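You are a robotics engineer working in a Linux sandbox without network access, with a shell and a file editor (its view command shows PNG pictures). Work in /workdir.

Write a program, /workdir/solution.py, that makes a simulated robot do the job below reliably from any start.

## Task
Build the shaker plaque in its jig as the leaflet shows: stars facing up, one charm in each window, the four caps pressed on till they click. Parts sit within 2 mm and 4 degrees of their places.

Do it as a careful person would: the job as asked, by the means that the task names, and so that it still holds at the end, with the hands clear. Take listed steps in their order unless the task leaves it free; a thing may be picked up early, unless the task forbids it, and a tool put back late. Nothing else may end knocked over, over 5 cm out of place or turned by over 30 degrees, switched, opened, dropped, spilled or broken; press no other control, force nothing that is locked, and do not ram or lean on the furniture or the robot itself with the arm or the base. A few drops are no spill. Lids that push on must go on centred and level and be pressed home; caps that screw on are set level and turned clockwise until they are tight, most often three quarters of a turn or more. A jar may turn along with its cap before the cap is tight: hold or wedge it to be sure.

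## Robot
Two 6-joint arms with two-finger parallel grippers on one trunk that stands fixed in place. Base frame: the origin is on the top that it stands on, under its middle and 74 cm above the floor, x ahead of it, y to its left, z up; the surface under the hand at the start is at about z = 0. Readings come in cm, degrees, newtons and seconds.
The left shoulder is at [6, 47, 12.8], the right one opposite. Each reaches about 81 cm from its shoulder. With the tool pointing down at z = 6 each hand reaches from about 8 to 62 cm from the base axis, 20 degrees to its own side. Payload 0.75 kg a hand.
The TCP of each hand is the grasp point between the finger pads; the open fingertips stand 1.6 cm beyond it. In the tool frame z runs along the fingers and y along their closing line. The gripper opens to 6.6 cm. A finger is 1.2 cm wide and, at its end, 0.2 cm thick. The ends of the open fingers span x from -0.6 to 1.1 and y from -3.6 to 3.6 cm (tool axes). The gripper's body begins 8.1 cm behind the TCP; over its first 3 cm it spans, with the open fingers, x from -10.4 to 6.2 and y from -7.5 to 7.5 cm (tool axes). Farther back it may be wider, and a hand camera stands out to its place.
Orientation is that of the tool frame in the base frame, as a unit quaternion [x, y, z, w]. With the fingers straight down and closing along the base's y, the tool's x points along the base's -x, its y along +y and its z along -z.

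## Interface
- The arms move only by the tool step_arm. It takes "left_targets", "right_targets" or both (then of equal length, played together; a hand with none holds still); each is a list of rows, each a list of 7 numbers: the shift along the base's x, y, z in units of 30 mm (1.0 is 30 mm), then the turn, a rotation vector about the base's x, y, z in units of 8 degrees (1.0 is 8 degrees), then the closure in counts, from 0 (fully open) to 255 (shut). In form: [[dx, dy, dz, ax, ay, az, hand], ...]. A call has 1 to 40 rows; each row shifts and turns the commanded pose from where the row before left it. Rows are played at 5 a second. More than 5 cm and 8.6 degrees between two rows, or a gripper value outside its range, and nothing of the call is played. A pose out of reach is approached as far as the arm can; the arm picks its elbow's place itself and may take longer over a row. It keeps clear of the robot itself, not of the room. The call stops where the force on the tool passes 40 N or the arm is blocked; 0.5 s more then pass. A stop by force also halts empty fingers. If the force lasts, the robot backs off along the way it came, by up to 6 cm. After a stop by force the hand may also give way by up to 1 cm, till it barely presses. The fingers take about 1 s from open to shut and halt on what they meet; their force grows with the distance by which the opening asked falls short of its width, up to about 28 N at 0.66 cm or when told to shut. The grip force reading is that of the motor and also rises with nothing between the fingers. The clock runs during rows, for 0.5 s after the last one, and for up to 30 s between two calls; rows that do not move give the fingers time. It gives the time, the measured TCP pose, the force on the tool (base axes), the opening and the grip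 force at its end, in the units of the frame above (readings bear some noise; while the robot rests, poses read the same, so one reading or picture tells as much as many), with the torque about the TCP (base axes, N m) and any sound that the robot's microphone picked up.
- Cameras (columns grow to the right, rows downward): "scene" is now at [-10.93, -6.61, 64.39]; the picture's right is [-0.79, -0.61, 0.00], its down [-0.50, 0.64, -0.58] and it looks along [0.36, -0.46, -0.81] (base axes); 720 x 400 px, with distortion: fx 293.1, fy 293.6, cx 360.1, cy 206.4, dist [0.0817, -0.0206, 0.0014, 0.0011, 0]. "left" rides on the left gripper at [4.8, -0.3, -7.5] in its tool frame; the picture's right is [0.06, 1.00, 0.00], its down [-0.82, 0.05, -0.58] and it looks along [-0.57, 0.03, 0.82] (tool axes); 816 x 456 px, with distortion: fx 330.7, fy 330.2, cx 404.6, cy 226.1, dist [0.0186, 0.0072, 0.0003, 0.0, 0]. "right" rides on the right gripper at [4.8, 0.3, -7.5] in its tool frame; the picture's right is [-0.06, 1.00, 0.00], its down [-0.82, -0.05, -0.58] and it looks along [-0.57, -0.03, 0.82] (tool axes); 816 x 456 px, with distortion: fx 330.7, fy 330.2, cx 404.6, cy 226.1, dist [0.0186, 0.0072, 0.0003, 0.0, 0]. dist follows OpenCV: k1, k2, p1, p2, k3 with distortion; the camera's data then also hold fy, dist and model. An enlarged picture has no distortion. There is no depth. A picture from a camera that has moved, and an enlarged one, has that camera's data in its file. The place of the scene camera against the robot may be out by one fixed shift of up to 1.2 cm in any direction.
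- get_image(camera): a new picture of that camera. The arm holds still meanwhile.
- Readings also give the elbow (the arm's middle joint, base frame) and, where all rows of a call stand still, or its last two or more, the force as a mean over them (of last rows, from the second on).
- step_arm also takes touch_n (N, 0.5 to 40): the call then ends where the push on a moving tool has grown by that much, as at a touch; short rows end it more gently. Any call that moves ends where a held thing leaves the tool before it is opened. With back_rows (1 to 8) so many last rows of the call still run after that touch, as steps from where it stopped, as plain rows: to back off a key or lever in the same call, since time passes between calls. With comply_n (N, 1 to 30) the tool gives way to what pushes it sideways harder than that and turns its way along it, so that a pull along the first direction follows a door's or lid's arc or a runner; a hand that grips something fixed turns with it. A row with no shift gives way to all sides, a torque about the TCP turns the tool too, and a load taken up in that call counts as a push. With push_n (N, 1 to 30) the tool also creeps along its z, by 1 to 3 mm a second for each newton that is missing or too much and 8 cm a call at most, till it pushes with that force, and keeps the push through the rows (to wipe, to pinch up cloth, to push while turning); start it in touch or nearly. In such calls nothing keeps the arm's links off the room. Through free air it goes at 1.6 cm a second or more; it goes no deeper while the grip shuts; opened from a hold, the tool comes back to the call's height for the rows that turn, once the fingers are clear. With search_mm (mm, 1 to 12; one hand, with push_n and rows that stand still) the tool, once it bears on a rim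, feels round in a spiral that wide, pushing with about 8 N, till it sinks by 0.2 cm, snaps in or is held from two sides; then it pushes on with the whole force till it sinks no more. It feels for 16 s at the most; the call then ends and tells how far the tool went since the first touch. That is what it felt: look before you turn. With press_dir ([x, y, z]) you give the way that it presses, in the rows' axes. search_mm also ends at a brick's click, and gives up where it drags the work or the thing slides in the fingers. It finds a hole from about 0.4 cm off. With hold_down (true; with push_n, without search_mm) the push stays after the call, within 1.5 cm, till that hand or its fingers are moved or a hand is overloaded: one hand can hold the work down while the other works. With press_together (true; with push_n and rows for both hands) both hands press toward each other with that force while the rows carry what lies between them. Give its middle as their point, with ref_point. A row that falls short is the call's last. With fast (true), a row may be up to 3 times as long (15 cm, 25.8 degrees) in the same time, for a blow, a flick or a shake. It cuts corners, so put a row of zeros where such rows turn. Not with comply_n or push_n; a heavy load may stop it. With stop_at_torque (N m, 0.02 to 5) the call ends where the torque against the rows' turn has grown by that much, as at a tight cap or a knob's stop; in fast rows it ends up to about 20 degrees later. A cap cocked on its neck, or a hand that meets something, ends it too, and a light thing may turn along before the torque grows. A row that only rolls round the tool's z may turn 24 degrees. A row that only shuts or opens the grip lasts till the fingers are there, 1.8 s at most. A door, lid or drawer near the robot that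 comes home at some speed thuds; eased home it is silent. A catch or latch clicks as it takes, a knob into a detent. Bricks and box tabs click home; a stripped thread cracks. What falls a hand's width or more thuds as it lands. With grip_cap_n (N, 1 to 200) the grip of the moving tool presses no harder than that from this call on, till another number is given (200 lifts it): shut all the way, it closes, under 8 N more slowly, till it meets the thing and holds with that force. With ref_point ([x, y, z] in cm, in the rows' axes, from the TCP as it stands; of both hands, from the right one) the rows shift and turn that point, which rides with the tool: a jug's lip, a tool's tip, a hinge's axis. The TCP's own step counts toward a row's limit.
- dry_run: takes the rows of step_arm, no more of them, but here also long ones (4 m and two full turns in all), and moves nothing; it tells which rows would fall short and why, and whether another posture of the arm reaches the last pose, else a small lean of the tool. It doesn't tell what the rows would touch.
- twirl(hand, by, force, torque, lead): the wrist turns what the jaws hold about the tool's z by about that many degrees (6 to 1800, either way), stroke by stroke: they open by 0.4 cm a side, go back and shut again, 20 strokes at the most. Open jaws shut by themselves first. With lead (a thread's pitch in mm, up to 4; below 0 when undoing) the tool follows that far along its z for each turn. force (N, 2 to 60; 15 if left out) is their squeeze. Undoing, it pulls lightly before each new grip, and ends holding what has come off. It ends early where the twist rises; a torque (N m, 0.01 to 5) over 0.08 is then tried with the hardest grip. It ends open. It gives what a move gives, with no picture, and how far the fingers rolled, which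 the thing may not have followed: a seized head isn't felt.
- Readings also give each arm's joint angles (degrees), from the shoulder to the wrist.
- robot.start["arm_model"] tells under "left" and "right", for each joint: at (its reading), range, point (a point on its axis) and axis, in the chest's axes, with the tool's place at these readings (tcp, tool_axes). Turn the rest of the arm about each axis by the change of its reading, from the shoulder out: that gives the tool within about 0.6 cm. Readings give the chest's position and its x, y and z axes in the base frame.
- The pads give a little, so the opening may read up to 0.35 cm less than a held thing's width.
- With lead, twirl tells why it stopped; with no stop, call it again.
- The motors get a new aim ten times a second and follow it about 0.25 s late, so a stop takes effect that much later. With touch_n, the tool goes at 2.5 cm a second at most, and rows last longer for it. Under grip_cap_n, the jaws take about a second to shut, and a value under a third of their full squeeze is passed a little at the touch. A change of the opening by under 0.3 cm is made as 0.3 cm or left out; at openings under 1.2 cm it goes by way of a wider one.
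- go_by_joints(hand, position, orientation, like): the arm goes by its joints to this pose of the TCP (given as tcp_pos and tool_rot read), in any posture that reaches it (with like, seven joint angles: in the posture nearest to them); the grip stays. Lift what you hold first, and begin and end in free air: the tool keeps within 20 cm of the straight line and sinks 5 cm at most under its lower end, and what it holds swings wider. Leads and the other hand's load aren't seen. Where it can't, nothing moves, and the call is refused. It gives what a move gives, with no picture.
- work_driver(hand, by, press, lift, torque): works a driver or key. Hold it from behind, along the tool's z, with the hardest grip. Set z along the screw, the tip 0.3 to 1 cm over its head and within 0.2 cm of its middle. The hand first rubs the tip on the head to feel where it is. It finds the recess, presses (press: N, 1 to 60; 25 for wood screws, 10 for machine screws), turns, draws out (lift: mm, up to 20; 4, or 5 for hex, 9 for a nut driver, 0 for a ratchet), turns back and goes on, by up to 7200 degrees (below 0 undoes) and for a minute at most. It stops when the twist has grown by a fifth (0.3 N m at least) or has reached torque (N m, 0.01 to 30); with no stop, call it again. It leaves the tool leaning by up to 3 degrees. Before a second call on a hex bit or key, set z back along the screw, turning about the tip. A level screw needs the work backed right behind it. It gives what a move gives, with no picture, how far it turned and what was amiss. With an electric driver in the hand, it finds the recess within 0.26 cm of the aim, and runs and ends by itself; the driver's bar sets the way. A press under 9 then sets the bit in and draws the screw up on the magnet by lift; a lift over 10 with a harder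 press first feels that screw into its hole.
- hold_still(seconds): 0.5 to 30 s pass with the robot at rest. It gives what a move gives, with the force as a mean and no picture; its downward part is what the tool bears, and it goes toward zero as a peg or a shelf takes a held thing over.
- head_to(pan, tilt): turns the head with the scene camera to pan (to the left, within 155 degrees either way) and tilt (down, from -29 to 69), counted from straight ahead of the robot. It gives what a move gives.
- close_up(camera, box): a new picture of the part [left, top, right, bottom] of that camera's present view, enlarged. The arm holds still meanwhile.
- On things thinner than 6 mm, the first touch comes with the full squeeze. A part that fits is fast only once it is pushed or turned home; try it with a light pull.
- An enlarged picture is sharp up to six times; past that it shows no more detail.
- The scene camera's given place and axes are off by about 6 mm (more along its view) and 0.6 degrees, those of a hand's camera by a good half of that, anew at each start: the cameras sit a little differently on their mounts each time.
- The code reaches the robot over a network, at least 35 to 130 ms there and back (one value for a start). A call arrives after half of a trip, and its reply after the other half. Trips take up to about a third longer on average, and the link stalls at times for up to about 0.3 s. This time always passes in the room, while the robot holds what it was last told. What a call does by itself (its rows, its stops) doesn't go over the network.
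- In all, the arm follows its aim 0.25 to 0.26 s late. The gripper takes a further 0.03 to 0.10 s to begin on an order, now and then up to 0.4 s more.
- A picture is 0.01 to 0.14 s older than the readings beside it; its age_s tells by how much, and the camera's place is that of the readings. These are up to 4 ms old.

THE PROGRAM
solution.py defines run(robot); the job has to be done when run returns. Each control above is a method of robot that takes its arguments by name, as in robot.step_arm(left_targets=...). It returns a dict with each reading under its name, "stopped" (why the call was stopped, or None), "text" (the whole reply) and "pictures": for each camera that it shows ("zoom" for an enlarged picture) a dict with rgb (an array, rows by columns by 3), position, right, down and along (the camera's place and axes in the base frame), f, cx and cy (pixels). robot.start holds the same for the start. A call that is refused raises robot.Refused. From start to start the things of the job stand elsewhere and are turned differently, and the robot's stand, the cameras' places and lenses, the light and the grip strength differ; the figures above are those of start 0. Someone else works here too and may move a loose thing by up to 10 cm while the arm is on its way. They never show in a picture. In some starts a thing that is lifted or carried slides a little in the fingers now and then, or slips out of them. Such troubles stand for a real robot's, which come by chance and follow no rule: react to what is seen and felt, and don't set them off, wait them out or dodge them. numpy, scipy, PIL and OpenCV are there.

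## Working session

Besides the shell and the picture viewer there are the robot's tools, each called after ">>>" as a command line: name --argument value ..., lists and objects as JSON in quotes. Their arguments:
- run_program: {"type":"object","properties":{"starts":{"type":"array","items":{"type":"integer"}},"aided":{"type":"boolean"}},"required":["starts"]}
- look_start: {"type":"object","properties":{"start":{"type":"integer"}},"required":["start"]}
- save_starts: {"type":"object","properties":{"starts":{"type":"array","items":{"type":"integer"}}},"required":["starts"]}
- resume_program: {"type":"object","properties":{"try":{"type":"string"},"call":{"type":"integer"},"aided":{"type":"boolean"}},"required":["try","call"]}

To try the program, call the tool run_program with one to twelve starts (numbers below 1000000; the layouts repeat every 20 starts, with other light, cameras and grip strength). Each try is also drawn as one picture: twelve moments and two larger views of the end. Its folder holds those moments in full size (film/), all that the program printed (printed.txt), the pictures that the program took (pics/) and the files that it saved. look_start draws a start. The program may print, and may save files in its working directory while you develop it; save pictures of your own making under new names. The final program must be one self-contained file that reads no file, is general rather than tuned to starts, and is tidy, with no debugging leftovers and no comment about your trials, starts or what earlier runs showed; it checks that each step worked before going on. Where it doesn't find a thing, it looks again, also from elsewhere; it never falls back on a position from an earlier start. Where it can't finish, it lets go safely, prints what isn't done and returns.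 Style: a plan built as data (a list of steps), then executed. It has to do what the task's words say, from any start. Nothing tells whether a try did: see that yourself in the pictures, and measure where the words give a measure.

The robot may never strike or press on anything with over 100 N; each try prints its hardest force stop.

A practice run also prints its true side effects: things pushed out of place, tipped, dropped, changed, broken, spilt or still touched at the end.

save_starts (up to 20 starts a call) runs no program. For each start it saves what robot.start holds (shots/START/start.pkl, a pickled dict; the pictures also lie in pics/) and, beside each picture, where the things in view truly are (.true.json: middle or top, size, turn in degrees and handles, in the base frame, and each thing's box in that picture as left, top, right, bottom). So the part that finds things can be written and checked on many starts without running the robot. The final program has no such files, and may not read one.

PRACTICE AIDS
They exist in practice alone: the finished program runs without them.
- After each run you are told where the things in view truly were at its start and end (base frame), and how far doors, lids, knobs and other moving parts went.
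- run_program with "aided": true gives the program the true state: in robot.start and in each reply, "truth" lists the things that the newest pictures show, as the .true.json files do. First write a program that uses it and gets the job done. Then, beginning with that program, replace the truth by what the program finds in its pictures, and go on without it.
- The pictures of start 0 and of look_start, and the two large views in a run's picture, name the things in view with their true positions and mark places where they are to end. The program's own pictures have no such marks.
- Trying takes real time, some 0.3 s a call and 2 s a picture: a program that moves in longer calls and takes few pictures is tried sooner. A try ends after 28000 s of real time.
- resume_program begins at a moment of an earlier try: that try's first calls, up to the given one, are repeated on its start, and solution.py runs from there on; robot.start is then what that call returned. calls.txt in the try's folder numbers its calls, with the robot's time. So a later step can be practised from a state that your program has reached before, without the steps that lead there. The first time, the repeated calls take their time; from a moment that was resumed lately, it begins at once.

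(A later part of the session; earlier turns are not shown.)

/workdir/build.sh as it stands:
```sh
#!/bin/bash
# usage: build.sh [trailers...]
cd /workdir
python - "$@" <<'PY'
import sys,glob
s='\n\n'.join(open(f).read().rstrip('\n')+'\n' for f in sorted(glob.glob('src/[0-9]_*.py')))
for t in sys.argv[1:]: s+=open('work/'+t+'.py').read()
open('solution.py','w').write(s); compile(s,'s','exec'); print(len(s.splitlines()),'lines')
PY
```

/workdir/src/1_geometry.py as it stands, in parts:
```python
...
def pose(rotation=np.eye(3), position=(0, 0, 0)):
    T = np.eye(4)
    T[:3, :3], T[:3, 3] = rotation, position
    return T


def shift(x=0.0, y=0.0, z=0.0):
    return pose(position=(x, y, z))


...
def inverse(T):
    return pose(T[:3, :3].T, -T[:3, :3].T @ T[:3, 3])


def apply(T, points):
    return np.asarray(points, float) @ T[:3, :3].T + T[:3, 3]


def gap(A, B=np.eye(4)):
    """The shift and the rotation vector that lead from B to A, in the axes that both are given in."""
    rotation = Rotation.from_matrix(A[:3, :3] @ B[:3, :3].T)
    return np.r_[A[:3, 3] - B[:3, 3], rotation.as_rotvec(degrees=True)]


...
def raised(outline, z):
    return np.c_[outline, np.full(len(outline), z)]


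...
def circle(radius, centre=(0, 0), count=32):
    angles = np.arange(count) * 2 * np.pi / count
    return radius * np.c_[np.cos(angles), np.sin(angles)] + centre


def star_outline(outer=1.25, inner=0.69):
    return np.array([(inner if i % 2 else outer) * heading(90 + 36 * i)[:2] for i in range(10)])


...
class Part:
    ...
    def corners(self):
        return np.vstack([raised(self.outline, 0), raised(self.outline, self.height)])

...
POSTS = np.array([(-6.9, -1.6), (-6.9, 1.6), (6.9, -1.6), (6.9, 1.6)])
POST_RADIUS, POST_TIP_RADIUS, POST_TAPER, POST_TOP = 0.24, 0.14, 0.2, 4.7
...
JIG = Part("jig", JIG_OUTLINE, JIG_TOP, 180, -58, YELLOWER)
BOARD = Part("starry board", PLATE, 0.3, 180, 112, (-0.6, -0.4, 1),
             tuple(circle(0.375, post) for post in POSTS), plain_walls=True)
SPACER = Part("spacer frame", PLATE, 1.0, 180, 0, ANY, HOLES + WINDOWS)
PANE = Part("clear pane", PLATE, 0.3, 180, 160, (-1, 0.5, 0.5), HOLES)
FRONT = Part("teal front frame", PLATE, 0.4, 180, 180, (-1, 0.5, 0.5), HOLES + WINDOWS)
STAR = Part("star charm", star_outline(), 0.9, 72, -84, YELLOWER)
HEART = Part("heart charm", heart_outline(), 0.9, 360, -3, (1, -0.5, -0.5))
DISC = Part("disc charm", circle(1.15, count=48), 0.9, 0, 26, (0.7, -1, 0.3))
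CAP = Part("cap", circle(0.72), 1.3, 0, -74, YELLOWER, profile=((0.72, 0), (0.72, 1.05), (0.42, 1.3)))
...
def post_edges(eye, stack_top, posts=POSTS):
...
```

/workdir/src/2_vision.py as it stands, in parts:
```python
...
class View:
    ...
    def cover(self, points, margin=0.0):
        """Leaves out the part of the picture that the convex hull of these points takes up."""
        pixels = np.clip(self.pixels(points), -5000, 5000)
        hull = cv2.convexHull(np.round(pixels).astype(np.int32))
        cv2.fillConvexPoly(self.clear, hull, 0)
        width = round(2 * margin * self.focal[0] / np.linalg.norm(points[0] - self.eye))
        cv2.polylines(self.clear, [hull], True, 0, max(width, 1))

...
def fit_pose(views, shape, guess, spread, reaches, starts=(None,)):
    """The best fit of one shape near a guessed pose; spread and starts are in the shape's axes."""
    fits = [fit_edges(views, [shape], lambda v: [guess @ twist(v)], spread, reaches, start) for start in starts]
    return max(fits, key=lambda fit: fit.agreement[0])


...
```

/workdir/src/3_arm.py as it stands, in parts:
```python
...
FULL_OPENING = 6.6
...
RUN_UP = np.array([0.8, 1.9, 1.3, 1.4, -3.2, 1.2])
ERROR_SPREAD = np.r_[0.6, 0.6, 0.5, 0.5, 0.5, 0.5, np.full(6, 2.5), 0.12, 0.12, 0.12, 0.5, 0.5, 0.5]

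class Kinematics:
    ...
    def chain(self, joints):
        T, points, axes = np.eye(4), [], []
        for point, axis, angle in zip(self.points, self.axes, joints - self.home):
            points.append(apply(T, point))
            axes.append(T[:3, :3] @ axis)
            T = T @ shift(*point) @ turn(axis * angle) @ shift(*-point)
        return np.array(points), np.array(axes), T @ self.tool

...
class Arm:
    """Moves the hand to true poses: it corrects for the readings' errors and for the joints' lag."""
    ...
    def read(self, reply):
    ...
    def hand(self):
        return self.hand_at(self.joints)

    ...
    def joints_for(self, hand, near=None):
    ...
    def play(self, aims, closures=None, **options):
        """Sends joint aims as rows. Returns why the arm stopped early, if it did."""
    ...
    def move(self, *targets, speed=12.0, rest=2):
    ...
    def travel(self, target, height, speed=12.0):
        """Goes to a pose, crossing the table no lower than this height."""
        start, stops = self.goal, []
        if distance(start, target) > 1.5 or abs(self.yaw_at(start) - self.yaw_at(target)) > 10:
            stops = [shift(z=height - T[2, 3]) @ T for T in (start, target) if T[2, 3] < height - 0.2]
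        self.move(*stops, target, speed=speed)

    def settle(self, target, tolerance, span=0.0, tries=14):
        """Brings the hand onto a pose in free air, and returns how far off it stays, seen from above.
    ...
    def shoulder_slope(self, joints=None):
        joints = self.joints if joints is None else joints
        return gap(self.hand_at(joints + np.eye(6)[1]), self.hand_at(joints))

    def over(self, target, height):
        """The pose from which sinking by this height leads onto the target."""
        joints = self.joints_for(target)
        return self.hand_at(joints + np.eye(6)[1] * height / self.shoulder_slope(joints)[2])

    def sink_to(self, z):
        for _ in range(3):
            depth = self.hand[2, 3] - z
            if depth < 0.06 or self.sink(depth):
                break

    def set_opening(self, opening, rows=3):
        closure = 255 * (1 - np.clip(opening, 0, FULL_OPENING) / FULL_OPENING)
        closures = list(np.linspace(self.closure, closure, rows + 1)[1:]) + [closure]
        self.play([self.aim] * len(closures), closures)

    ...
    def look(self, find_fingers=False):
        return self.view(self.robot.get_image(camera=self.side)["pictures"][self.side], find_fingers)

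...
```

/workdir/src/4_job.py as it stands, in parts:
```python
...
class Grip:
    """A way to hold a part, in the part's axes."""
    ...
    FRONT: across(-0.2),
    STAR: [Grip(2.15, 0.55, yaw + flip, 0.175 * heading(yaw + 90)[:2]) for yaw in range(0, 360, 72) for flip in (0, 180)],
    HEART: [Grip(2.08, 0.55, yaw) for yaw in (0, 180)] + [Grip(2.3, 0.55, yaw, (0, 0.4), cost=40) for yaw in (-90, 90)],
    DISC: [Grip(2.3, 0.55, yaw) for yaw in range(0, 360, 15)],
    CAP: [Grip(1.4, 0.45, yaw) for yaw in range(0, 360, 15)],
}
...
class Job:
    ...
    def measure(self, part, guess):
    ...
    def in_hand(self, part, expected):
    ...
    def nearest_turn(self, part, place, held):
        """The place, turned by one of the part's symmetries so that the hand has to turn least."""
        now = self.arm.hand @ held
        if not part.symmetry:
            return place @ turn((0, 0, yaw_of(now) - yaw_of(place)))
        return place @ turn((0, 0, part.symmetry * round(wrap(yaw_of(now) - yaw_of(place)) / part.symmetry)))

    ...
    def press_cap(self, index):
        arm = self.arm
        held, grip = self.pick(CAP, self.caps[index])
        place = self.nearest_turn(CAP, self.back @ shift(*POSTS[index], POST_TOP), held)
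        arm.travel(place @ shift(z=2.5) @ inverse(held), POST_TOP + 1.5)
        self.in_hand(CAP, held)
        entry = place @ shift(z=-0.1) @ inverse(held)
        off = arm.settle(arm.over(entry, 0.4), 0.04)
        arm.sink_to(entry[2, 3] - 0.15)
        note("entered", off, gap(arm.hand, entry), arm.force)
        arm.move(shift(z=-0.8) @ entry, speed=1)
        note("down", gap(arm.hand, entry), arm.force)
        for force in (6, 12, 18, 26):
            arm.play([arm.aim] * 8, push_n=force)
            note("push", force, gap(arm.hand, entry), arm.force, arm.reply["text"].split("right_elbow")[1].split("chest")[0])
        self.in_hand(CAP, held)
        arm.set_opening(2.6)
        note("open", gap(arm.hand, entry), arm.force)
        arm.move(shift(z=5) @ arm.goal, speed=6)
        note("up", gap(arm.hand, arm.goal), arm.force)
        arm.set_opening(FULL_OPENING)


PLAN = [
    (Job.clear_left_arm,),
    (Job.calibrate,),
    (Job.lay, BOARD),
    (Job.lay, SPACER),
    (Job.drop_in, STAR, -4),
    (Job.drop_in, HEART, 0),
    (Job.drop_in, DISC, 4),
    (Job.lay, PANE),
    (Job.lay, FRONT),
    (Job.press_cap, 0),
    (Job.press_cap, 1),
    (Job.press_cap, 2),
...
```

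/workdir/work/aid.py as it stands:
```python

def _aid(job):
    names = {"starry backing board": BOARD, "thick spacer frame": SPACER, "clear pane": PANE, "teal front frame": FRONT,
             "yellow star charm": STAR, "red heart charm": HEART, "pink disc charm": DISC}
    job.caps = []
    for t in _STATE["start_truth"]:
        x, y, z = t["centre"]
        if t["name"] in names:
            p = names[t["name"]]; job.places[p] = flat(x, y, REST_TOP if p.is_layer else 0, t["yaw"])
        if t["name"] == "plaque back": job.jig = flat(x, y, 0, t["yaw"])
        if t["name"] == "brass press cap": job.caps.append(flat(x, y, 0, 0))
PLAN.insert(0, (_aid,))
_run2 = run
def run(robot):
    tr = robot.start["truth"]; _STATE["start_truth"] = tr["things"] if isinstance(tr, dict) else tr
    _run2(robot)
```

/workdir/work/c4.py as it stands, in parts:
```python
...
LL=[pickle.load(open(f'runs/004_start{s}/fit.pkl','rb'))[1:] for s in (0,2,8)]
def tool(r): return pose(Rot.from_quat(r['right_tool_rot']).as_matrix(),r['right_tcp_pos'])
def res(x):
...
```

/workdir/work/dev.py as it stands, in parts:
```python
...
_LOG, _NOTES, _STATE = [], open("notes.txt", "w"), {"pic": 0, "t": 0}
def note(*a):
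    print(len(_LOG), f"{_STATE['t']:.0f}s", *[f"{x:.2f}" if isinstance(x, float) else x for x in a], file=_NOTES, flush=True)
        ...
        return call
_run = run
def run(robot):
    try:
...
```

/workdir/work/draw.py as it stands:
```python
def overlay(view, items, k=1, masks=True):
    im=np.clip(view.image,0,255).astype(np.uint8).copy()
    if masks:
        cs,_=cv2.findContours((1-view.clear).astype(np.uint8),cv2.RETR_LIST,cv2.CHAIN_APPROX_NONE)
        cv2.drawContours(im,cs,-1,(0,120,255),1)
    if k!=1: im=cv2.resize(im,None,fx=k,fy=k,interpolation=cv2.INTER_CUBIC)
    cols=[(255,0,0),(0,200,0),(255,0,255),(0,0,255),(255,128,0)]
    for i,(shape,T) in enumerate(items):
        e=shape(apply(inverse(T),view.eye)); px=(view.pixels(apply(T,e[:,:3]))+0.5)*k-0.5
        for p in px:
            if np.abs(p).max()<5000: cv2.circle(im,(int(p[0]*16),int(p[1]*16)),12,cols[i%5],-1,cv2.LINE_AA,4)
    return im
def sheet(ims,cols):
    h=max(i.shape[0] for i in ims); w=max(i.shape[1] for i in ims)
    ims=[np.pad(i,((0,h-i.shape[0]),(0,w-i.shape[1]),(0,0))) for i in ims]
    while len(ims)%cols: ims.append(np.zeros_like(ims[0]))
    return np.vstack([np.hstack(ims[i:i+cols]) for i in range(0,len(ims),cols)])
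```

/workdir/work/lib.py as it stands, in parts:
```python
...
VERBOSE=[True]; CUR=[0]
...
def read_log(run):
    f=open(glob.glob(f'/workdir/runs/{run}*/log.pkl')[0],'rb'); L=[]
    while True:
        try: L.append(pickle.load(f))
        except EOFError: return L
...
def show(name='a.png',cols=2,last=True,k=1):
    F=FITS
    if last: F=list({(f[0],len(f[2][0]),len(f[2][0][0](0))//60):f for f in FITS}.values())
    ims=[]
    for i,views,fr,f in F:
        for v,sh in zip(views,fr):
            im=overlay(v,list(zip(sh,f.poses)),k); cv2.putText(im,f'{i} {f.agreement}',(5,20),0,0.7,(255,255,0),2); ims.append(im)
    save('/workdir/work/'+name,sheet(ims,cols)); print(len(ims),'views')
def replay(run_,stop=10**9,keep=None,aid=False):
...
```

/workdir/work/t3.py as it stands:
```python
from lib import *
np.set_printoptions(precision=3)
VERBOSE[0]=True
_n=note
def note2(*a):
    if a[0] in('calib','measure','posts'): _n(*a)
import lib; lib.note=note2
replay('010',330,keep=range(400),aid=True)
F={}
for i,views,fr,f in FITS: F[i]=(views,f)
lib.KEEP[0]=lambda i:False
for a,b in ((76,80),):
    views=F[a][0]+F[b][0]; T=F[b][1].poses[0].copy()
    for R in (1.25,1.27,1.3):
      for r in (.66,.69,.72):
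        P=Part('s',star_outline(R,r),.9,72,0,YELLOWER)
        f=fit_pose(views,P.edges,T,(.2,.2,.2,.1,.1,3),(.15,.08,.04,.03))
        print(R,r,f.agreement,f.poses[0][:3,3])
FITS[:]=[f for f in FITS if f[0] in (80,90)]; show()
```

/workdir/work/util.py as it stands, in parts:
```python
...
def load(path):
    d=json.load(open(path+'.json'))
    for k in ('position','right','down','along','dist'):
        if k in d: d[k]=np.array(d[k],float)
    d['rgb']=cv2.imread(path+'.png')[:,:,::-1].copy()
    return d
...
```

View /workdir/work/a.png

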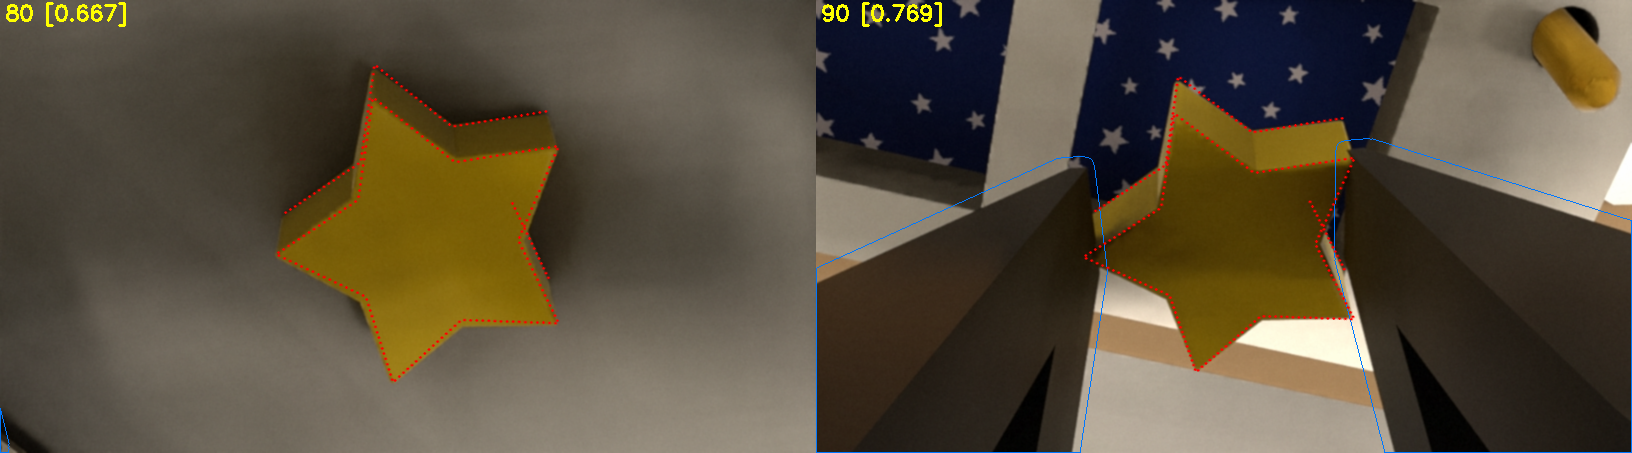

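```bash
cd /workdir/work && sed -i 's/for R in (1.25,1.27,1.3)/for R in (1.25,1.27,1.29)/; s/for r in (.66,.69,.72)/for r in (.73,.75,.77)/; s/^VERBOSE\[0\]=True/VERBOSE[0]=False/' t3.py && python t3.py; cd /workdir && python - <<'EOF'
p='src/3_arm.py'; s=open(p).read()
s=s.replace('''    def set_opening(''','''    def pushing(self, force):
        """The change of the aim that makes the fingertips push straight down with this force."""
        points, axes, _ = self.kinematics.chain(self.joints + self.errors[6:12])
        levers = np.cross(axes, self.hand[:3, 3] - points)[:, 2] / 100
        return np.degrees(-force * levers / STIFFNESS)

    def set_opening(''')
s=s.replace("ERROR_SPREAD =","STIFFNESS = np.array([43, 265, 227, 10, 37, 10])      # N m per radian\nERROR_SPREAD =")
open(p,'w').write(s)
p='src/4_job.py'; s=open(p).read()
a=s.index("        place = self.nearest_turn(CAP"); b=s.index("PLAN = [")
s=s[:a]+'''        place = self.nearest_turn(CAP, self.back @ shift(*POSTS[index], POST_TOP), held)
        arm.travel(place @ shift(z=2.3) @ inverse(held), POST_TOP + 1.5)
        held = self.in_hand(CAP, held)
        held = pose(inverse(grip.hand)[:3, :3], held[:3, 3])
        place = self.nearest_turn(CAP, place, held)
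        wide = arm.look()
        zoom = arm.zoom(wide, apply(place, raised(circle(0.8), -0.3)))
        for view in (wide, zoom):
            view.cover(apply(view.hand @ held, CAP.corners()), 0.05)
        fit = fit_pose([zoom], lambda eye: post_edges(eye, self.stack_top, [(0, 0)]), place @ shift(z=-POST_TOP),
                       (0.1, 0.1, 0.01, 0.01, 0.01, 0.01), (0.15, 0.08, 0.04))
        note("post", fit.agreement, fit.values)
        place = fit.poses[0] @ shift(z=POST_TOP)
        entry = place @ shift(z=-0.1) @ inverse(held)
        off = arm.settle(arm.over(entry, 0.45), 0.04)
        arm.sink_to(entry[2, 3] - 0.15)
        note("entered", off, gap(arm.hand, entry), arm.force)
        base = arm.aim
        for force in (4, 8, 12, 16, 20, 25, 30):
            arm.play([base + arm.pushing(force)] * 3)
            note("push", force, gap(arm.hand, entry), arm.force, arm.reply["text"].split("right_elbow")[1].split("chest")[0][24:].replace("\\n", " ")[60:])
        arm.play([base + arm.pushing(force) for force in (20, 10, 3, 3)])
        note("eased", gap(arm.hand, entry), arm.force)
        arm.set_opening(2.6)
        note("open", gap(arm.hand, entry), arm.force)
        arm.move(shift(z=3) @ arm.goal, speed=6)
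        arm.set_opening(FULL_OPENING)
        self.measure(CAP, place @ shift(z=-0.7))


'''+s[b:]
s=s.replace("CAP: [Grip(1.4, 0.45, yaw)","CAP: [Grip(1.44, 0.3, yaw)")
open(p,'w').write(s)

p='work/dev.py'; s=open(p).read()
s=s.replace('''_run = run
''','''_PARTS = {p.name: p for p in (JIG, BOARD, SPACER, PANE, FRONT, STAR, HEART, DISC, CAP)}
class _P(_pickle.Pickler):
    def persistent_id(s, o):
        if isinstance(o, Part): return "part:" + o.name
        if isinstance(o, _Spy): return "robot"
        if isinstance(o, type) and o.__module__ == Job.__module__: return "class:" + o.__name__
def _dump(o):
    if isinstance(o, Part): return ("part", o.name)
    if isinstance(o, _Spy): return ("robot",)
    if type(o).__module__ == Job.__module__: return ("obj", type(o).__name__, _dump(vars(o)))
    if isinstance(o, dict): return ("dict", [(_dump(k), _dump(v)) for k, v in o.items() if not (isinstance(k, str) and k == "pictures")])
    if isinstance(o, (list, tuple, set)): return ("seq", type(o), [_dump(v) for v in o])
    return ("raw", o)
def _load(d, robot):
    if d[0] == "part": return _PARTS[d[1]]
    if d[0] == "robot": return robot
    if d[0] == "obj":
        o = object.__new__(globals()[d[1]]); vars(o).update(_load(d[2], robot)); return o
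    if d[0] == "dict": return {_load(k, robot): _load(v, robot) for k, v in d[1]}
    if d[0] == "seq": return d[1](_load(v, robot) for v in d[2])
    return d[1]
def _wrap(k, step):
    def wrapped(job, *a):
        _pickle.dump(_dump(job), open(f"state{k}.pkl", "wb"))
        note("=====", k, step.__name__, *[getattr(x, "name", x) for x in a], "t", _STATE["t"])
        return step(job, *a)
    wrapped.__name__, wrapped.__doc__ = step.__name__, step.__doc__
    return wrapped
PLAN[:] = [(_wrap(k, step), *a) for k, (step, *a) in enumerate(PLAN)]
_run = run
''')
open(p,'w').write(s)
open('work/resume.py','w').write('''
_RUN, _STEP, _END = open("/workdir/work/resume.txt").read().split()
PLAN[:] = PLAN[int(_STEP):int(_END)]
def Job(robot, _J=Job):
    globals()["Job"] = _J
    return _load(_pickle.load(open(f"/workdir/runs/{_RUN}/state{_STEP}.pkl", "rb")), robot)
''')
EOF
head -30 runs/010_start0/calls.txt | tail -14
```

```text
1.25 0.73 [0.867] [ 44.49  -19.759   0.124]
1.25 0.75 [0.933] [ 44.515 -19.728   0.017]
1.25 0.77 [0.941] [ 44.533 -19.706  -0.063]
1.27 0.73 [0.917] [ 44.503 -19.744   0.074]
1.27 0.75 [0.947] [ 44.529 -19.712  -0.041]
1.27 0.77 [0.956] [ 44.551 -19.688  -0.139]
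1.29 0.73 [0.935] [ 44.516 -19.73    0.022]
1.29 0.75 [0.947] [ 44.541 -19.7    -0.094]
1.29 0.77 [0.955] [ 44.566 -19.672  -0.199]
2 views
17 33.3 s close_up
18 33.5 s close_up
19 33.7 s dry_run
20 36.1 s step_arm
21 36.2 s get_image
22 36.5 s dry_run
23 37.9 s step_arm
24 41.1 s step_arm
25 44.3 s step_arm
26 47.5 s step_arm
27 49.7 s step_arm
28 52.2 s step_arm
29 54.6 s step_arm
30 57.8 s step_arm
```

```bash
cd /workdir && sed -i 's/outer=1.25, inner=0.69/outer=1.25, inner=0.75/' src/1_geometry.py && sed -i 's/Grip(2.15, 0.55, yaw + flip, 0.175/Grip(2.17, 0.55, yaw + flip, 0.165/' src/4_job.py && ./build.sh dev aid
```

```text
1150 lines
```

>>> run_program --starts '[0]' --aided true

```text
start 0: the program ran to its end; ended at 593 s after 362 calls; force stops 0; side effects: none; picture: runs/011_start0/film.png
truly, at the start (base frame, cm): starry backing board middle [38.2, -23.7, 1.6], turned -93.0 degrees; thick spacer frame middle [20.9, -43.7, 1.9], turned -90.0 degrees; clear pane middle [30.2, -43.4, 1.6], turned -95.0 degrees; teal front frame middle [39.2, -43.5, 1.6], turned -86.0 degrees; yellow star charm middle [44.6, -19.6, 0.5], turned -59.0 degrees; red heart charm middle [18.5, -8.8, 0.5], turned -78.0 degrees; pink disc charm middle [35.9, -10.8, 0.5], turned 73.0 degrees; brass press cap middle [40.2, -12.4, 0.7], turned -60.0 degrees; brass press cap middle [19.6, -29.6, 0.7], turned 78.0 degrees; brass press cap middle [34.1, -6.2, 0.7], turned 103.0 degrees; brass press cap middle [26.2, -1.0, 0.7], turned 68.0 degrees; keeper bar middle [38.9, 49.8, 0.5], turned -90.0 degrees; washi stand leaflet middle [58.3, 29.8, 13.3], turned -90.0 degrees; iron stand base middle [28.9, 29.8, 5.1], turned -90.0 degrees; wooden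 spindle middle [39.9, 20.8, 3.7], turned 90.0 degrees; plaque back middle [27.9, -23.2, 2.8], turned -90.0 degrees
truly, at the end (base frame, cm): starry backing board middle [27.9, -23.4, 2.2], turned -90.0 degrees; thick spacer frame middle [27.8, -23.4, 2.8], turned -90.0 degrees; clear pane middle [27.9, -23.4, 3.5], turned -90.0 degrees; teal front frame middle [27.9, -23.4, 3.8], turned -90.0 degrees; yellow star charm middle [27.9, -19.3, 2.8], turned -90.0 degrees; red heart charm middle [20.9, -14.8, 0.5], turned -81.0 degrees; pink disc charm middle [27.8, -27.2, 2.8], turned 72.0 degrees; brass press cap middle [26.3, -16.4, 4.8], turned -62.0 degrees; brass press cap middle [29.5, -16.4, 4.8], turned 79.0 degrees; brass press cap middle [26.2, -30.2, 4.8], turned 84.0 degrees; brass press cap middle [29.4, -30.2, 4.8], turned 73.0 degrees; plaque back middle [27.8, -23.3, 2.8], turned -90.0 degrees; keeper bar middle [38.9, 49.8, 0.5], turned -90.0 degrees; washi stand leaflet middle [58.3, 29.8, 13.3], turned -90.0 degrees; iron stand base middle [28.9, 29.8, 5.1], turned -90.0 degrees; shaker plaque leaflet middle [58.3, -27.2, 13.3], turned -90.0 degrees
```

```bash
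cd /workdir; grep -E "placed|=====" runs/011_start0/notes.txt | head -11; sed -n '/press_cap 0/,$p' runs/011_start0/notes.txt | cut -c1-200
```

```text
0 0s ===== 0 clear_left_arm t 0
0 0s ===== 1 calibrate t 0
14 26s ===== 2 lay starry board t 25.60
41 75s ===== 3 lay spacer frame t 75.10
70 123s ===== 4 drop_in star charm -4 t 122.80
98 171s placed [-0.15  0.    0.08 -0.02  0.1  71.29]
98 171s ===== 5 drop_in heart charm 0 t 170.70
124 219s placed [ -1.07   2.38   0.06   0.07   0.07 -45.02]
124 219s ===== 6 drop_in disc charm 4 t 219.30
151 265s placed [-0.14  0.06 -0.1   0.04  0.09  0.23]
151 265s ===== 7 lay clear pane t 265.20
206 359s ===== 9 press_cap 0 t 358.90
210 362s measure cap 0.93 [0.96] [-0.04  0.01  0.01 -0.01 -0.05 -0.04] [ 40.25 -12.36   0.01] -0.04
214 364s measure cap 0.90 [0.97] [-0.05 -0.04  0.02 -0.03 -0.04  0.04] [ 40.23 -12.37   0.03] 0.04
220 380s at grip 0.04 [-0.16  0.   -0.09  0.11  0.25 -0.29]
221 382s shut 1.34 28.10 [-0.13  0.03 -0.13  0.11  0.25 -0.14]
225 387s in hand cap [0.89] [-0.02 -0.02 -0.01  0.21 -0.03  0.71] [0.02 0.02 0.07 1.8  1.82 3.89]
227 387s post [0.97] [-0.05 -0.01 -0.    0.   -0.   -0.  ]
234 406s entered 0.01 [-0.08  0.18 -0.    0.02  0.25 -0.17] [-1.4 -2.6 14.3]
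235 407s push 4 [-0.08  0.16 -0.09 -0.09  0.21 -0.16] [-0.8 -0.3 17.6] 80.0] 
236 408s push 8 [-0.11  0.13 -0.31 -0.28  0.38 -0.15] [ 0.6  0.8 16.2] .0] 
237 410s push 12 [-0.19  0.   -0.7  -0.78  0.42 -0.13] [ 0.7  1.6 13.6] .0] 
238 411s push 16 [-0.17 -0.12 -0.88 -1.03  0.45 -0.12] [ 2.8  3.  16. ] 80.0] 
239 412s push 20 [-0.17 -0.13 -0.9  -1.03  0.45 -0.12] [ 3.2  3.6 22.9] 80.0] 
240 413s push 25 [-0.18 -0.13 -0.91 -0.92  0.5  -0.11] [ 2.8  4.7 26.1] 80.0] 
241 414s push 30 [-0.18 -0.13 -0.92 -0.92  0.5  -0.11] [ 3.2  4.3 32.9] 80.0] 
242 416s eased [-0.16 -0.14 -0.86 -0.93  0.5  -0.12] [0.7 0.4 5.5]
243 418s open [-0.4   0.01 -0.84 -0.8   0.8   0.24] [-0.4  0.9  3.3]
247 422s measure cap 0.73 [0.91] [-0.11 -0.17  0.16 -0.01  0.04  0.06] [ 26.22 -16.34   4.19] 0.06
247 422s ===== 10 press_cap 1 t 421.50
251 425s measure cap 0.88 [0.96] [-0.04 -0.01 -0.01 -0.06 -0.01  0.98] [ 19.53 -29.52  -0.01] 0.98
255 427s measure cap 0.85 [0.97] [-0.01 -0.04  0.   -0.06 -0.01  0.72] [ 19.49 -29.53  -0.01] 0.72
260 440s at grip 0.09 [-0.09 -0.   -0.03  0.12 -0.11  0.02]
261 442s shut 1.35 28.10 [-0.12 -0.04 -0.08 -0.24 -0.17 -0.23]
265 447s in hand cap [0.92] [ 0.01  0.02  0.01 -0.21 -0.12  0.2 ] [0.02 0.02 0.07 1.76 1.82 3.73]
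267 447s post [0.88] [-0.   -0.03 -0.    0.   -0.   -0.  ]
270 456s entered 0.03 [-0.04  0.01 -0.19 -0.1   0.34 -0.01] [-0.2 -1.5  0.3]
271 458s push 4 [-0.01 -0.03 -0.35 -0.36  0.35 -0.01] [2.1 1.1 1.9] 80.0] 
272 459s push 8 [-0.05 -0.01 -0.45 -0.4   0.46 -0.  ] [2.8 1.6 5.8] 0.0] 
273 460s push 12 [-0.05 -0.01 -0.48 -0.35  0.35 -0.14] [ 2.3  2.4 10.6] 0.0] 
274 461s push 16 [-0.05 -0.01 -0.48 -0.35  0.35 -0.14] [ 2.9  3.7 13.2] 0.0] 
275 462s push 20 [-0.06 -0.01 -0.5  -0.35  0.36  0.01] [ 4.6  5.4 16.4] 0.0] 
276 464s push 25 [-0.16 -0.14 -0.92 -0.94  0.6  -0.02] [ 3.1  3.8 16.7] .0] 
277 465s push 30 [-0.16 -0.15 -0.93 -0.94  0.6  -0.02] [ 4.7  4.7 22. ] .0] 
278 466s eased [-0.16 -0.15 -0.86 -0.73  0.7  -0.02] [ 2.6  1.7 -0.9]
279 468s open [-0.26 -0.09 -0.84 -0.72  0.95 -0.13] [1.  0.2 0.2]
283 472s measure cap 0.73 [0.39] [ 0.02  0.02 -0.    0.01  0.    0.14] [ 29.72 -15.97   4.03] 0.14
283 472s ===== 11 press_cap 2 t 472.00
287 475s measure cap 0.90 [0.98] [-0.08 -0.04  0.01 -0.01  0.01 -0.16] [34.11 -6.15  0.01] -0.16
291 478s measure cap 0.89 [0.99] [-0.03  0.02  0.   -0.01 -0.01 -0.4 ] [34.11 -6.16  0.02] -0.40
297 493s at grip 0.06 [-0.15 -0.06 -0.07  0.03  0.27  0.06]
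298 495s shut 1.34 27.70 [-0.24 -0.15 -0.31 -0.46  0.65  0.15]
302 502s in hand cap [1.] [-0.    0.   -0.01  0.3  -0.03  0.55] [0.01 0.02 0.06 2.05 1.53 3.69]
304 502s post [0.96] [ 0.01 -0.02  0.   -0.    0.   -0.  ]
309 518s entered 0.04 [-0.05  0.02 -0.18 -0.14 -0.05 -0.11] [-1.  -0.5  1.6]
310 519s push 4 [-0.15 -0.07 -0.38 -0.1   0.39  0.06] [1.5 0.6 1.7] .0] 
311 520s push 8 [-0.14 -0.07 -0.4  -0.1   0.39  0.07] [2.6 1.2 4.1] .0] 
312 521s push 12 [-0.15 -0.07 -0.42 -0.16  0.49  0.06] [3.7 1.8 8.9] .0] 
313 522s push 16 [-0.15 -0.07 -0.43 -0.16  0.5   0.07] [ 3.6  2.3 11. ] .0] 
314 524s push 20 [-0.13 -0.07 -0.43 -0.5   0.14  0.06] [ 3.6  3.1 13.4] .0] 
315 525s push 25 [-0.15 -0.07 -0.45 -0.49  0.13 -0.09] [ 5.5  4.4 15.3] 0.0] 
316 526s push 30 [-0.18 -0.16 -0.65 -0.66  0.45 -0.08] [ 8.   5.7 16. ] .0] 
317 528s eased [-0.16 -0.15 -0.6  -0.56  0.51 -0.18] [2.4 1.1 1.3]
318 529s open [-0.34 -0.17 -0.61 -0.79  0.89 -0.19] [-0.4 -0.3 -0.9]
322 533s measure cap 0.74 [0.97] [-0.09 -0.14  0.18 -0.05  0.03 -0.46] [ 26.23 -30.11   4.18] -0.46
322 533s ===== 12 press_cap 3 t 533.20
326 538s measure cap 0.92 [1.] [-0.05 -0.02  0.02 -0.01  0.01 -0.01] [26.24 -0.93  0.02] -0.01
330 541s measure cap 0.87 [1.] [-0.03 -0.04  0.01  0.01  0.   -0.39] [26.23 -0.93  0.04] -0.39
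336 554s at grip 0.05 [-0.16 -0.12 -0.29 -0.62  0.24 -0.06]
337 556s shut 1.34 28.10 [-0.18 -0.12 -0.3  -0.68  0.34 -0.07]
341 563s in hand cap [1.] [-0.    0.   -0.    0.14 -0.03  0.41] [0.01 0.02 0.06 2.06 1.58 3.73]
343 563s post [0.94] [ 0.02 -0.03  0.    0.    0.    0.  ]
349 578s entered 0.02 [ 0.14  0.25 -0.13  0.34 -0.34 -0.45] [ 0.6 -0.5 14.1]
350 579s push 4 [-0.02  0.08 -0.53 -0.19  0.14 -0.43] [1.9 0.9 4.5] 0.0] 
351 580s push 8 [-0.04  0.05 -0.63 -0.31  0.35 -0.42] [3.5 2.  6.4] .0] 
352 581s push 12 [-0.04  0.03 -0.68 -0.3   0.35 -0.42] [ 3.5  2.5 11.1] .0] 
353 582s push 16 [-0.05  0.02 -0.68 -0.36  0.45 -0.42] [ 4.2  3.1 13.5] 0.0] 
354 584s push 20 [-0.05  0.01 -0.69 -0.3   0.35 -0.42] [ 5.   2.8 18.2] 0] 
355 585s push 25 [-0.06 -0.   -0.7  -0.3   0.36 -0.32] [ 6.8  5.  23. ] 0] 
356 586s push 30 [-0.06 -0.01 -0.72 -0.3   0.36 -0.31] [ 6.8  4.5 28.3] 0] 
357 587s eased [-0.05 -0.01 -0.64 -0.46  0.39 -0.43] [3.8 2.  4.9]
358 589s open [-0.34  0.18 -0.66 -0.22  0.66 -0.06] [-1.3  1.5  6.9]
362 593s measure cap 0.70 [0.34] [-0.03  0.04  0.02 -0.01 -0.01  0.08] [ 29.64 -29.81   4.03] 0.08
```

```bash
cd /workdir/work && cat > t2.py <<'EOF'
from lib import *
L=read_log('011')
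def tr(i,key):
    t=L[i][2].get('truth'); t=t['things'] if isinstance(t,dict) else t
    return [(x['centre'],x['tilt'],x['foot_top_z']) for x in t or [] if key in x['name'] and (key!='cap' or x['centre'][2]>2)]
for i in list(range(232,239))+list(range(269,278)): print(i,tr(i,'cap')[-1:])
for i in list(range(309,318)): print(i,[c for c in tr(i,'cap') if c[0][1]<-25])
for i in list(range(348,357)): print(i,[c for c in tr(i,'cap') if c[0][1]<-25 and c[0][0]>28])
for i in range(97,108): print(i,L[i][0],L[i][2].get('right_tcp_pos'),tr(i,'heart'))
import re
seen=set()
for i,(n,k,r) in enumerate(L):
    for line in r.get('text','').split('\n'):
        key=re.sub(r'[-0-9.]+','',line)[:40]
        if key not in seen and not re.match('left_|right_|chest|head|time',line): seen.add(key); print(i,n,line[:150])
EOF
python t2.py; tail -5 ../runs/011_start0/printed.txt; ls ../runs/011_start0
```

```text
232 [([26.1, -16.3, 5.4], 0, [4.7, 6.0])]
233 [([26.1, -16.3, 5.4], 0, [4.7, 6.0])]
234 [([26.1, -16.2, 5.4], 1, [4.7, 6.0])]
235 [([26.1, -16.2, 5.4], 1, [4.7, 6.0])]
236 [([26.1, -16.3, 5.4], 1, [4.7, 6.0])]
237 [([26.0, -16.4, 5.3], 13, [4.5, 6.1])]
238 [([26.1, -16.5, 5.2], 16, [4.3, 6.0])]
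269 [([29.5, -16.3, 5.7], 1, [5.0, 6.3])]
270 [([29.4, -16.4, 5.1], 0, [4.4, 5.7])]
271 [([29.4, -16.4, 4.9], 0, [4.3, 5.6])]
272 [([29.4, -16.4, 4.8], 0, [4.2, 5.5])]
273 [([29.4, -16.4, 4.8], 0, [4.2, 5.5])]
274 [([29.4, -16.4, 4.8], 0, [4.2, 5.5])]
275 [([29.4, -16.4, 4.8], 0, [4.2, 5.5])]
276 [([29.4, -16.4, 4.8], 0, [4.2, 5.5])]
277 [([29.4, -16.4, 4.8], 0, [4.2, 5.5])]
309 [([26.2, -30.2, 5.1], 1, [4.4, 5.7])]
310 [([26.1, -30.2, 4.9], 1, [4.2, 5.5])]
311 [([26.2, -30.2, 4.9], 1, [4.2, 5.5])]
312 [([26.2, -30.2, 4.8], 1, [4.2, 5.5])]
313 [([26.2, -30.2, 4.8], 1, [4.2, 5.5])]
314 [([26.2, -30.2, 4.8], 1, [4.2, 5.5])]
315 [([26.2, -30.2, 4.8], 1, [4.1, 5.5])]
316 [([26.2, -30.2, 4.8], 1, [4.1, 5.5])]
317 [([26.2, -30.2, 4.8], 1, [4.2, 5.5])]
348 [([29.6, -30.0, 5.4], 5, [4.6, 6.1])]
349 [([29.6, -29.9, 5.3], 14, [4.5, 6.1])]
350 [([29.5, -30.1, 4.9], 11, [4.1, 5.7])]
351 [([29.5, -30.1, 4.9], 7, [4.1, 5.6])]
352 [([29.5, -30.1, 4.8], 6, [4.1, 5.6])]
353 [([29.5, -30.2, 4.8], 6, [4.1, 5.5])]
354 [([29.5, -30.2, 4.8], 6, [4.1, 5.5])]
355 [([29.5, -30.2, 4.8], 6, [4.1, 5.5])]
356 [([29.5, -30.2, 4.8], 6, [4.1, 5.5])]
97 get_image None [([18.5, -8.8, 0.5], 0, [0.0, 0.9])]
98 close_up None [([18.5, -8.8, 0.5], 0, [0.0, 0.9])]
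99 dry_run None [([18.5, -8.8, 0.5], 0, [0.0, 0.9])]
100 step_arm [17.75, -8.45, 9.58] [([18.5, -8.8, 0.5], 0, [0.0, 0.9])]
101 get_image None [([18.5, -8.8, 0.5], 0, [0.0, 0.9])]
102 close_up None [([18.5, -8.8, 0.5], 0, [0.0, 0.9])]
103 dry_run None [([18.5, -8.8, 0.5], 0, [0.0, 0.9])]
104 step_arm [17.89, -8.12, 5.02] [([20.9, -14.8, 0.5], 0, [0.0, 0.9])]
105 get_image None [([20.9, -14.8, 0.5], 0, [0.0, 0.9])]
106 close_up None [([20.9, -14.8, 0.5], 0, [0.0, 0.9])]
107 step_arm [17.93, -8.1, 4.93] [([20.9, -14.8, 0.5], 0, [0.0, 0.9])]
1 step_arm right joints allow a turn about the tool's z of: [220.0, -120.0]
2 get_image taken
17 close_up 5.67 times; it has an f, cx and cy of its own
19 dry_run every row is in reach
calls.txt
film
film.png
log.pkl
notes.txt
pics
printed.txt
solution.py
state0.pkl
state1.pkl
state10.pkl
state11.pkl
state12.pkl
state2.pkl
state3.pkl
state4.pkl
state5.pkl
state6.pkl
state7.pkl
state8.pkl
state9.pkl
```

```bash
cd /workdir/work && cat > t2.py <<'EOF'
from lib import *
import lib
VERBOSE[0]=False
_s=Arm.settle; _p=Arm.play
T=[None]
def settle(self,target,*a,**k):
    T[0]=target; print('settle',CUR[0],target[:3,3],a); r=_s(self,target,*a,**k); T[0]=None; return r
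def play(self,aims,*a,**k):
    r=_p(self,aims,*a,**k)
    if T[0] is not None: print('   ',gap(self.hand,T[0])[:3],'dq',self.joints-self.joints_for(T[0],self.joints),'lag',self.lag,'aim-q',self.aim-self.joints,self.force[2])
    return r
Arm.settle=settle; Arm.play=play
replay('011',400,aid=True)
EOF
python t2.py > s.txt; grep -c . s.txt; awk '/^settle/{p=($2==32||$2==227||$2==292||$2==304||$2==343||$2==331||$2==267)} p' s.txt | cut -c1-190; grep -n settle s.txt | awk -F: '{print $1-p-1; p=$1}' | tr '\n' ' '
```

```text
77
settle 32 [ 27.94 -23.29   4.55] (0.06, 7)
    [0.04 0.11 0.09] dq [ 0.16 -0.05 -0.14 -0.15 -0.01  0.17] lag [-0.06  0.01  0.01  0.56 -0.82 -0.43] aim-q [-0.22  0.06  0.15  0.7  -0.81 -0.6 ] 0.2
    [-0.   -0.04  0.02] dq [-0.12 -0.06  0.02  0.15  0.06 -0.12] lag [-0.22  0.06  0.15  0.7  -0.81 -0.6 ] aim-q [-0.1   0.12  0.13  0.56 -0.87 -0.49] 0.3
settle 227 [ 26.19 -16.27   5.26] (0.04,)
    [0.05 0.06 0.11] dq [ 0.02  0.05 -0.31 -0.07  0.31  0.15] lag [-0.24 -0.17  0.85  0.16 -1.52 -0.16] aim-q [-0.26 -0.22  1.16  0.22 -1.83 -0.31] 0.7
    [0.02 0.12 0.08] dq [ 0.   -0.09 -0.05  0.15 -0.17 -0.4 ] lag [-0.26 -0.22  1.16  0.22 -1.83 -0.31] aim-q [-0.26 -0.13  1.21  0.07 -1.66  0.09] 1.4
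    [0.01 0.05 0.07] dq [ 0.01 -0.15  0.06  0.02 -0.18  0.07] lag [-0.26 -0.17  1.19  0.15 -1.74 -0.11] aim-q [-0.27 -0.02  1.12  0.13 -1.57 -0.18] 1.0
    [-0.01  0.    0.01] dq [ 0.1   0.05 -0.1  -0.17  0.16  0.12] lag [-0.26 -0.11  1.16  0.14 -1.67 -0.14] aim-q [-0.36 -0.17  1.26  0.31 -1.83 -0.26] 0.7
settle 267 [ 29.38 -16.36   5.3 ] (0.04,)
    [ 0.25 -0.08 -0.36] dq [-0.13  0.55 -0.02 -0.47 -0.41  0.15] lag [-0.53  0.55  1.08 -0.16 -2.1  -0.35] aim-q [-0.39  0.    1.1   0.31 -1.69 -0.49] 5.4
    [ 0.02  0.03 -0.06] dq [ 0.04  0.3  -0.3  -0.07  0.31 -0.09] lag [-0.39  0.    1.1   0.31 -1.69 -0.49] aim-q [-0.43 -0.3   1.41  0.37 -2.   -0.4 ] 1.6
settle 304 [ 26.21 -30.25   5.05] (0.04,)
    [-0.21  0.06  0.21] dq [ 0.35 -0.76  0.28  0.06  0.09  0.18] lag [-0.3  -0.37  1.36  0.22 -1.73 -0.33] aim-q [-0.66  0.39  1.07  0.16 -1.82 -0.51] 0.7
    [-0.05  0.01  0.04] dq [ 0.23  0.14 -0.24 -0.22  0.45  0.27] lag [-0.66  0.39  1.07  0.16 -1.82 -0.51] aim-q [-0.89  0.24  1.31  0.37 -2.28 -0.77] 1.4
    [-0.07 -0.05 -0.06] dq [-0.01 -0.01  0.14  0.04 -0.03  0.11] lag [-0.77  0.31  1.19  0.27 -2.05 -0.64] aim-q [-0.76  0.32  1.05  0.23 -2.02 -0.75] 1.1
    [ 0.02 -0.04  0.03] dq [-0.01 -0.05 -0.02 -0.13  0.09  0.07] lag [-0.77  0.32  1.14  0.25 -2.04 -0.68] aim-q [-0.76  0.37  1.16  0.38 -2.12 -0.75] 0.8
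settle 343 [ 29.45 -30.23   5.05] (0.04,)
    [-0.37  0.09  0.28] dq [ 0.67 -0.77  0.21 -0.17  0.55  0.27] lag [-0.1  -0.28  1.46  0.19 -1.7  -0.16] aim-q [-0.77  0.49  1.25  0.35 -2.25 -0.43] 0.7
    [ 0.01 -0.07 -0.11] dq [ 0.02  0.23 -0.   -0.24  0.02  0.39] lag [-0.77  0.49  1.25  0.35 -2.25 -0.43] aim-q [-0.79  0.27  1.25  0.59 -2.27 -0.82] 2.1
    [ 0.02  0.   -0.09] dq [-0.11  0.06  0.14  0.16 -0.32  0.12] lag [-0.78  0.38  1.25  0.47 -2.26 -0.62] aim-q [-0.67  0.32  1.11  0.31 -1.94 -0.75] 1.0
0 2 2 2 2 2 4 2 2 3 2 3 2 2 2 3 4 2 2 3 4 2 
```

```bash
cd /workdir/work && cat > t2.py <<'EOF'
from lib import *
import lib
VERBOSE[0]=False
_k=Arm.sink
def sink(self,depth):
    q,h=self.joints,self.hand
    exp=self.shoulder_slope()[:3]*depth/-self.shoulder_slope()[2]
    r=_k(self,depth); print(CUR[0],'sink %.2f'%depth,'err',gap(self.hand,h)[:3]-exp,'dq',self.joints-q,self.force); return r
Arm.sink=sink
replay('011',400,aid=True,keep=(225,227,341,343)); show()
EOF
python t2.py
```

```text
27 sink 0.68 err [-0.11 -0.02 -0.23] dq [ 0.07  1.11  0.34  0.01 -0.41  0.1 ] [-1.3 -0.1 -0.9]
35 sink 0.67 err [-0.08 -0.01 -0.13] dq [ 0.03  1.22  0.3   0.09 -0.38 -0.07] [-0.3 -0.5  1.2]
54 sink 0.92 err [-0.03 -0.   -0.05] dq [-0.    3.17  0.32  0.01 -0.45 -0.02] [1.  0.5 1.5]
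63 sink 0.70 err [-0.09  0.09  0.01] dq [-0.09  1.15  0.14  0.56 -0.21 -0.56] [0.5 0.3 1.4]
83 sink 0.69 err [-0.16  0.02 -0.17] dq [ 0.14  0.92  0.25 -0.03 -0.12  0.22] [ 0.2 -0.4  0.3]
93 sink 0.85 err [-0.1   0.04 -0.08] dq [ 0.16  1.43  0.15  0.03 -0.21  0.19] [-0.2 -0.9  2.3]
111 sink 0.54 err [-0.11  0.03 -0.09] dq [ 0.13  0.92  0.21  0.13 -0.41  0.12] [ 0.8 -0.1  1.4]
119 sink 0.89 err [-0.07  0.03 -0.03] dq [ 0.13  1.61  0.06 -0.   -0.06  0.25] [-0.4  0.2  1.3]
138 sink 0.65 err [-0.11 -0.12 -0.11] dq [ 0.07  0.72  0.37 -0.13 -0.11  0.09] [ 0.2 -1.5  1. ]
146 sink 0.82 err [-0.1   0.06  0.02] dq [ 0.19  1.59 -0.02  0.03  0.12 -0.01] [-0.7 -0.1  0.4]
165 sink 0.51 err [-0.04 -0.09 -0.  ] dq [-0.03  1.06  0.18 -0.24 -0.14  0.18] [-0.1  0.5  0.3]
173 sink 0.72 err [-0.04  0.05 -0.1 ] dq [ 0.14  1.32  0.18 -0.05 -0.37  0.28] [0.2 0.4 0.8]
192 sink 0.55 err [-0.07  0.13  0.02] dq [ 0.08  0.84  0.08  0.32  0.04 -0.15] [-0.4  0.9  0.6]
200 sink 0.64 err [-0.03  0.07  0.04] dq [-0.08  1.09 -0.01  0.37 -0.05 -0.48] [0.2 0.4 2.5]
220 sink 0.61 err [-0.18  0.03 -0.09] dq [-0.04  0.65  0.32  0.52 -0.16 -0.15] [-0.5 -0.3  0.2]
232 sink 0.61 err [-0.09  0.16  0.26] dq [ 0.01  0.51  0.07  0.49 -0.16 -0.01] [-1.2 -0.8  8.4]
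233 sink 0.26 err [0.04 0.06 0.25] dq [-0.    0.03 -0.02  0.   -0.01 -0.  ] [-0.6 -1.8 12.3]
234 sink 0.25 err [0.06 0.08 0.15] dq [ 0.03  0.37 -0.28 -0.08  0.23  0.07] [-1.4 -2.6 14.3]
260 sink 0.63 err [-0.14 -0.07 -0.03] dq [ 0.08  1.39  0.36  0.14 -0.21 -0.03] [-0.4 -0.2  0.3]
270 sink 0.54 err [-0.05 -0.01 -0.04] dq [-0.1   0.69  0.25  0.3  -0.29 -0.07] [-0.2 -1.5  0.3]
297 sink 0.62 err [-0.19 -0.01 -0.07] dq [ 0.01  0.57  0.44  0.4  -0.28 -0.09] [-0.2 -0.7  0.5]
309 sink 0.63 err [-0.02  0.1  -0.03] dq [ 0.22  1.28  0.21 -0.04 -0.45  0.35] [-1.  -0.5  1.6]
335 sink 0.45 err [0.01 0.01 0.13] dq [-0.05  0.02  0.63  0.12 -0.71 -0.14] [-0.1 -0.4  1. ]
336 sink 0.13 err [-0.14 -0.16 -0.29] dq [ 0.14  0.58 -0.16 -0.17  0.52  0.36] [-0.1 -0.7  0.1]
347 sink 0.51 err [0.05 0.19 0.24] dq [ 0.31  0.56 -0.   -0.1  -0.22  0.5 ] [-1.6 -1.9 12.3]
348 sink 0.24 err [0.13 0.11 0.16] dq [ 0.03  0.17 -0.04 -0.   -0.25  0.02] [-0.2 -0.4 13.2]
349 sink 0.16 err [0.05 0.03 0.02] dq [-0.03  0.42 -0.14  0.05  0.07 -0.07] [ 0.6 -0.5 14.1]
4 views
```

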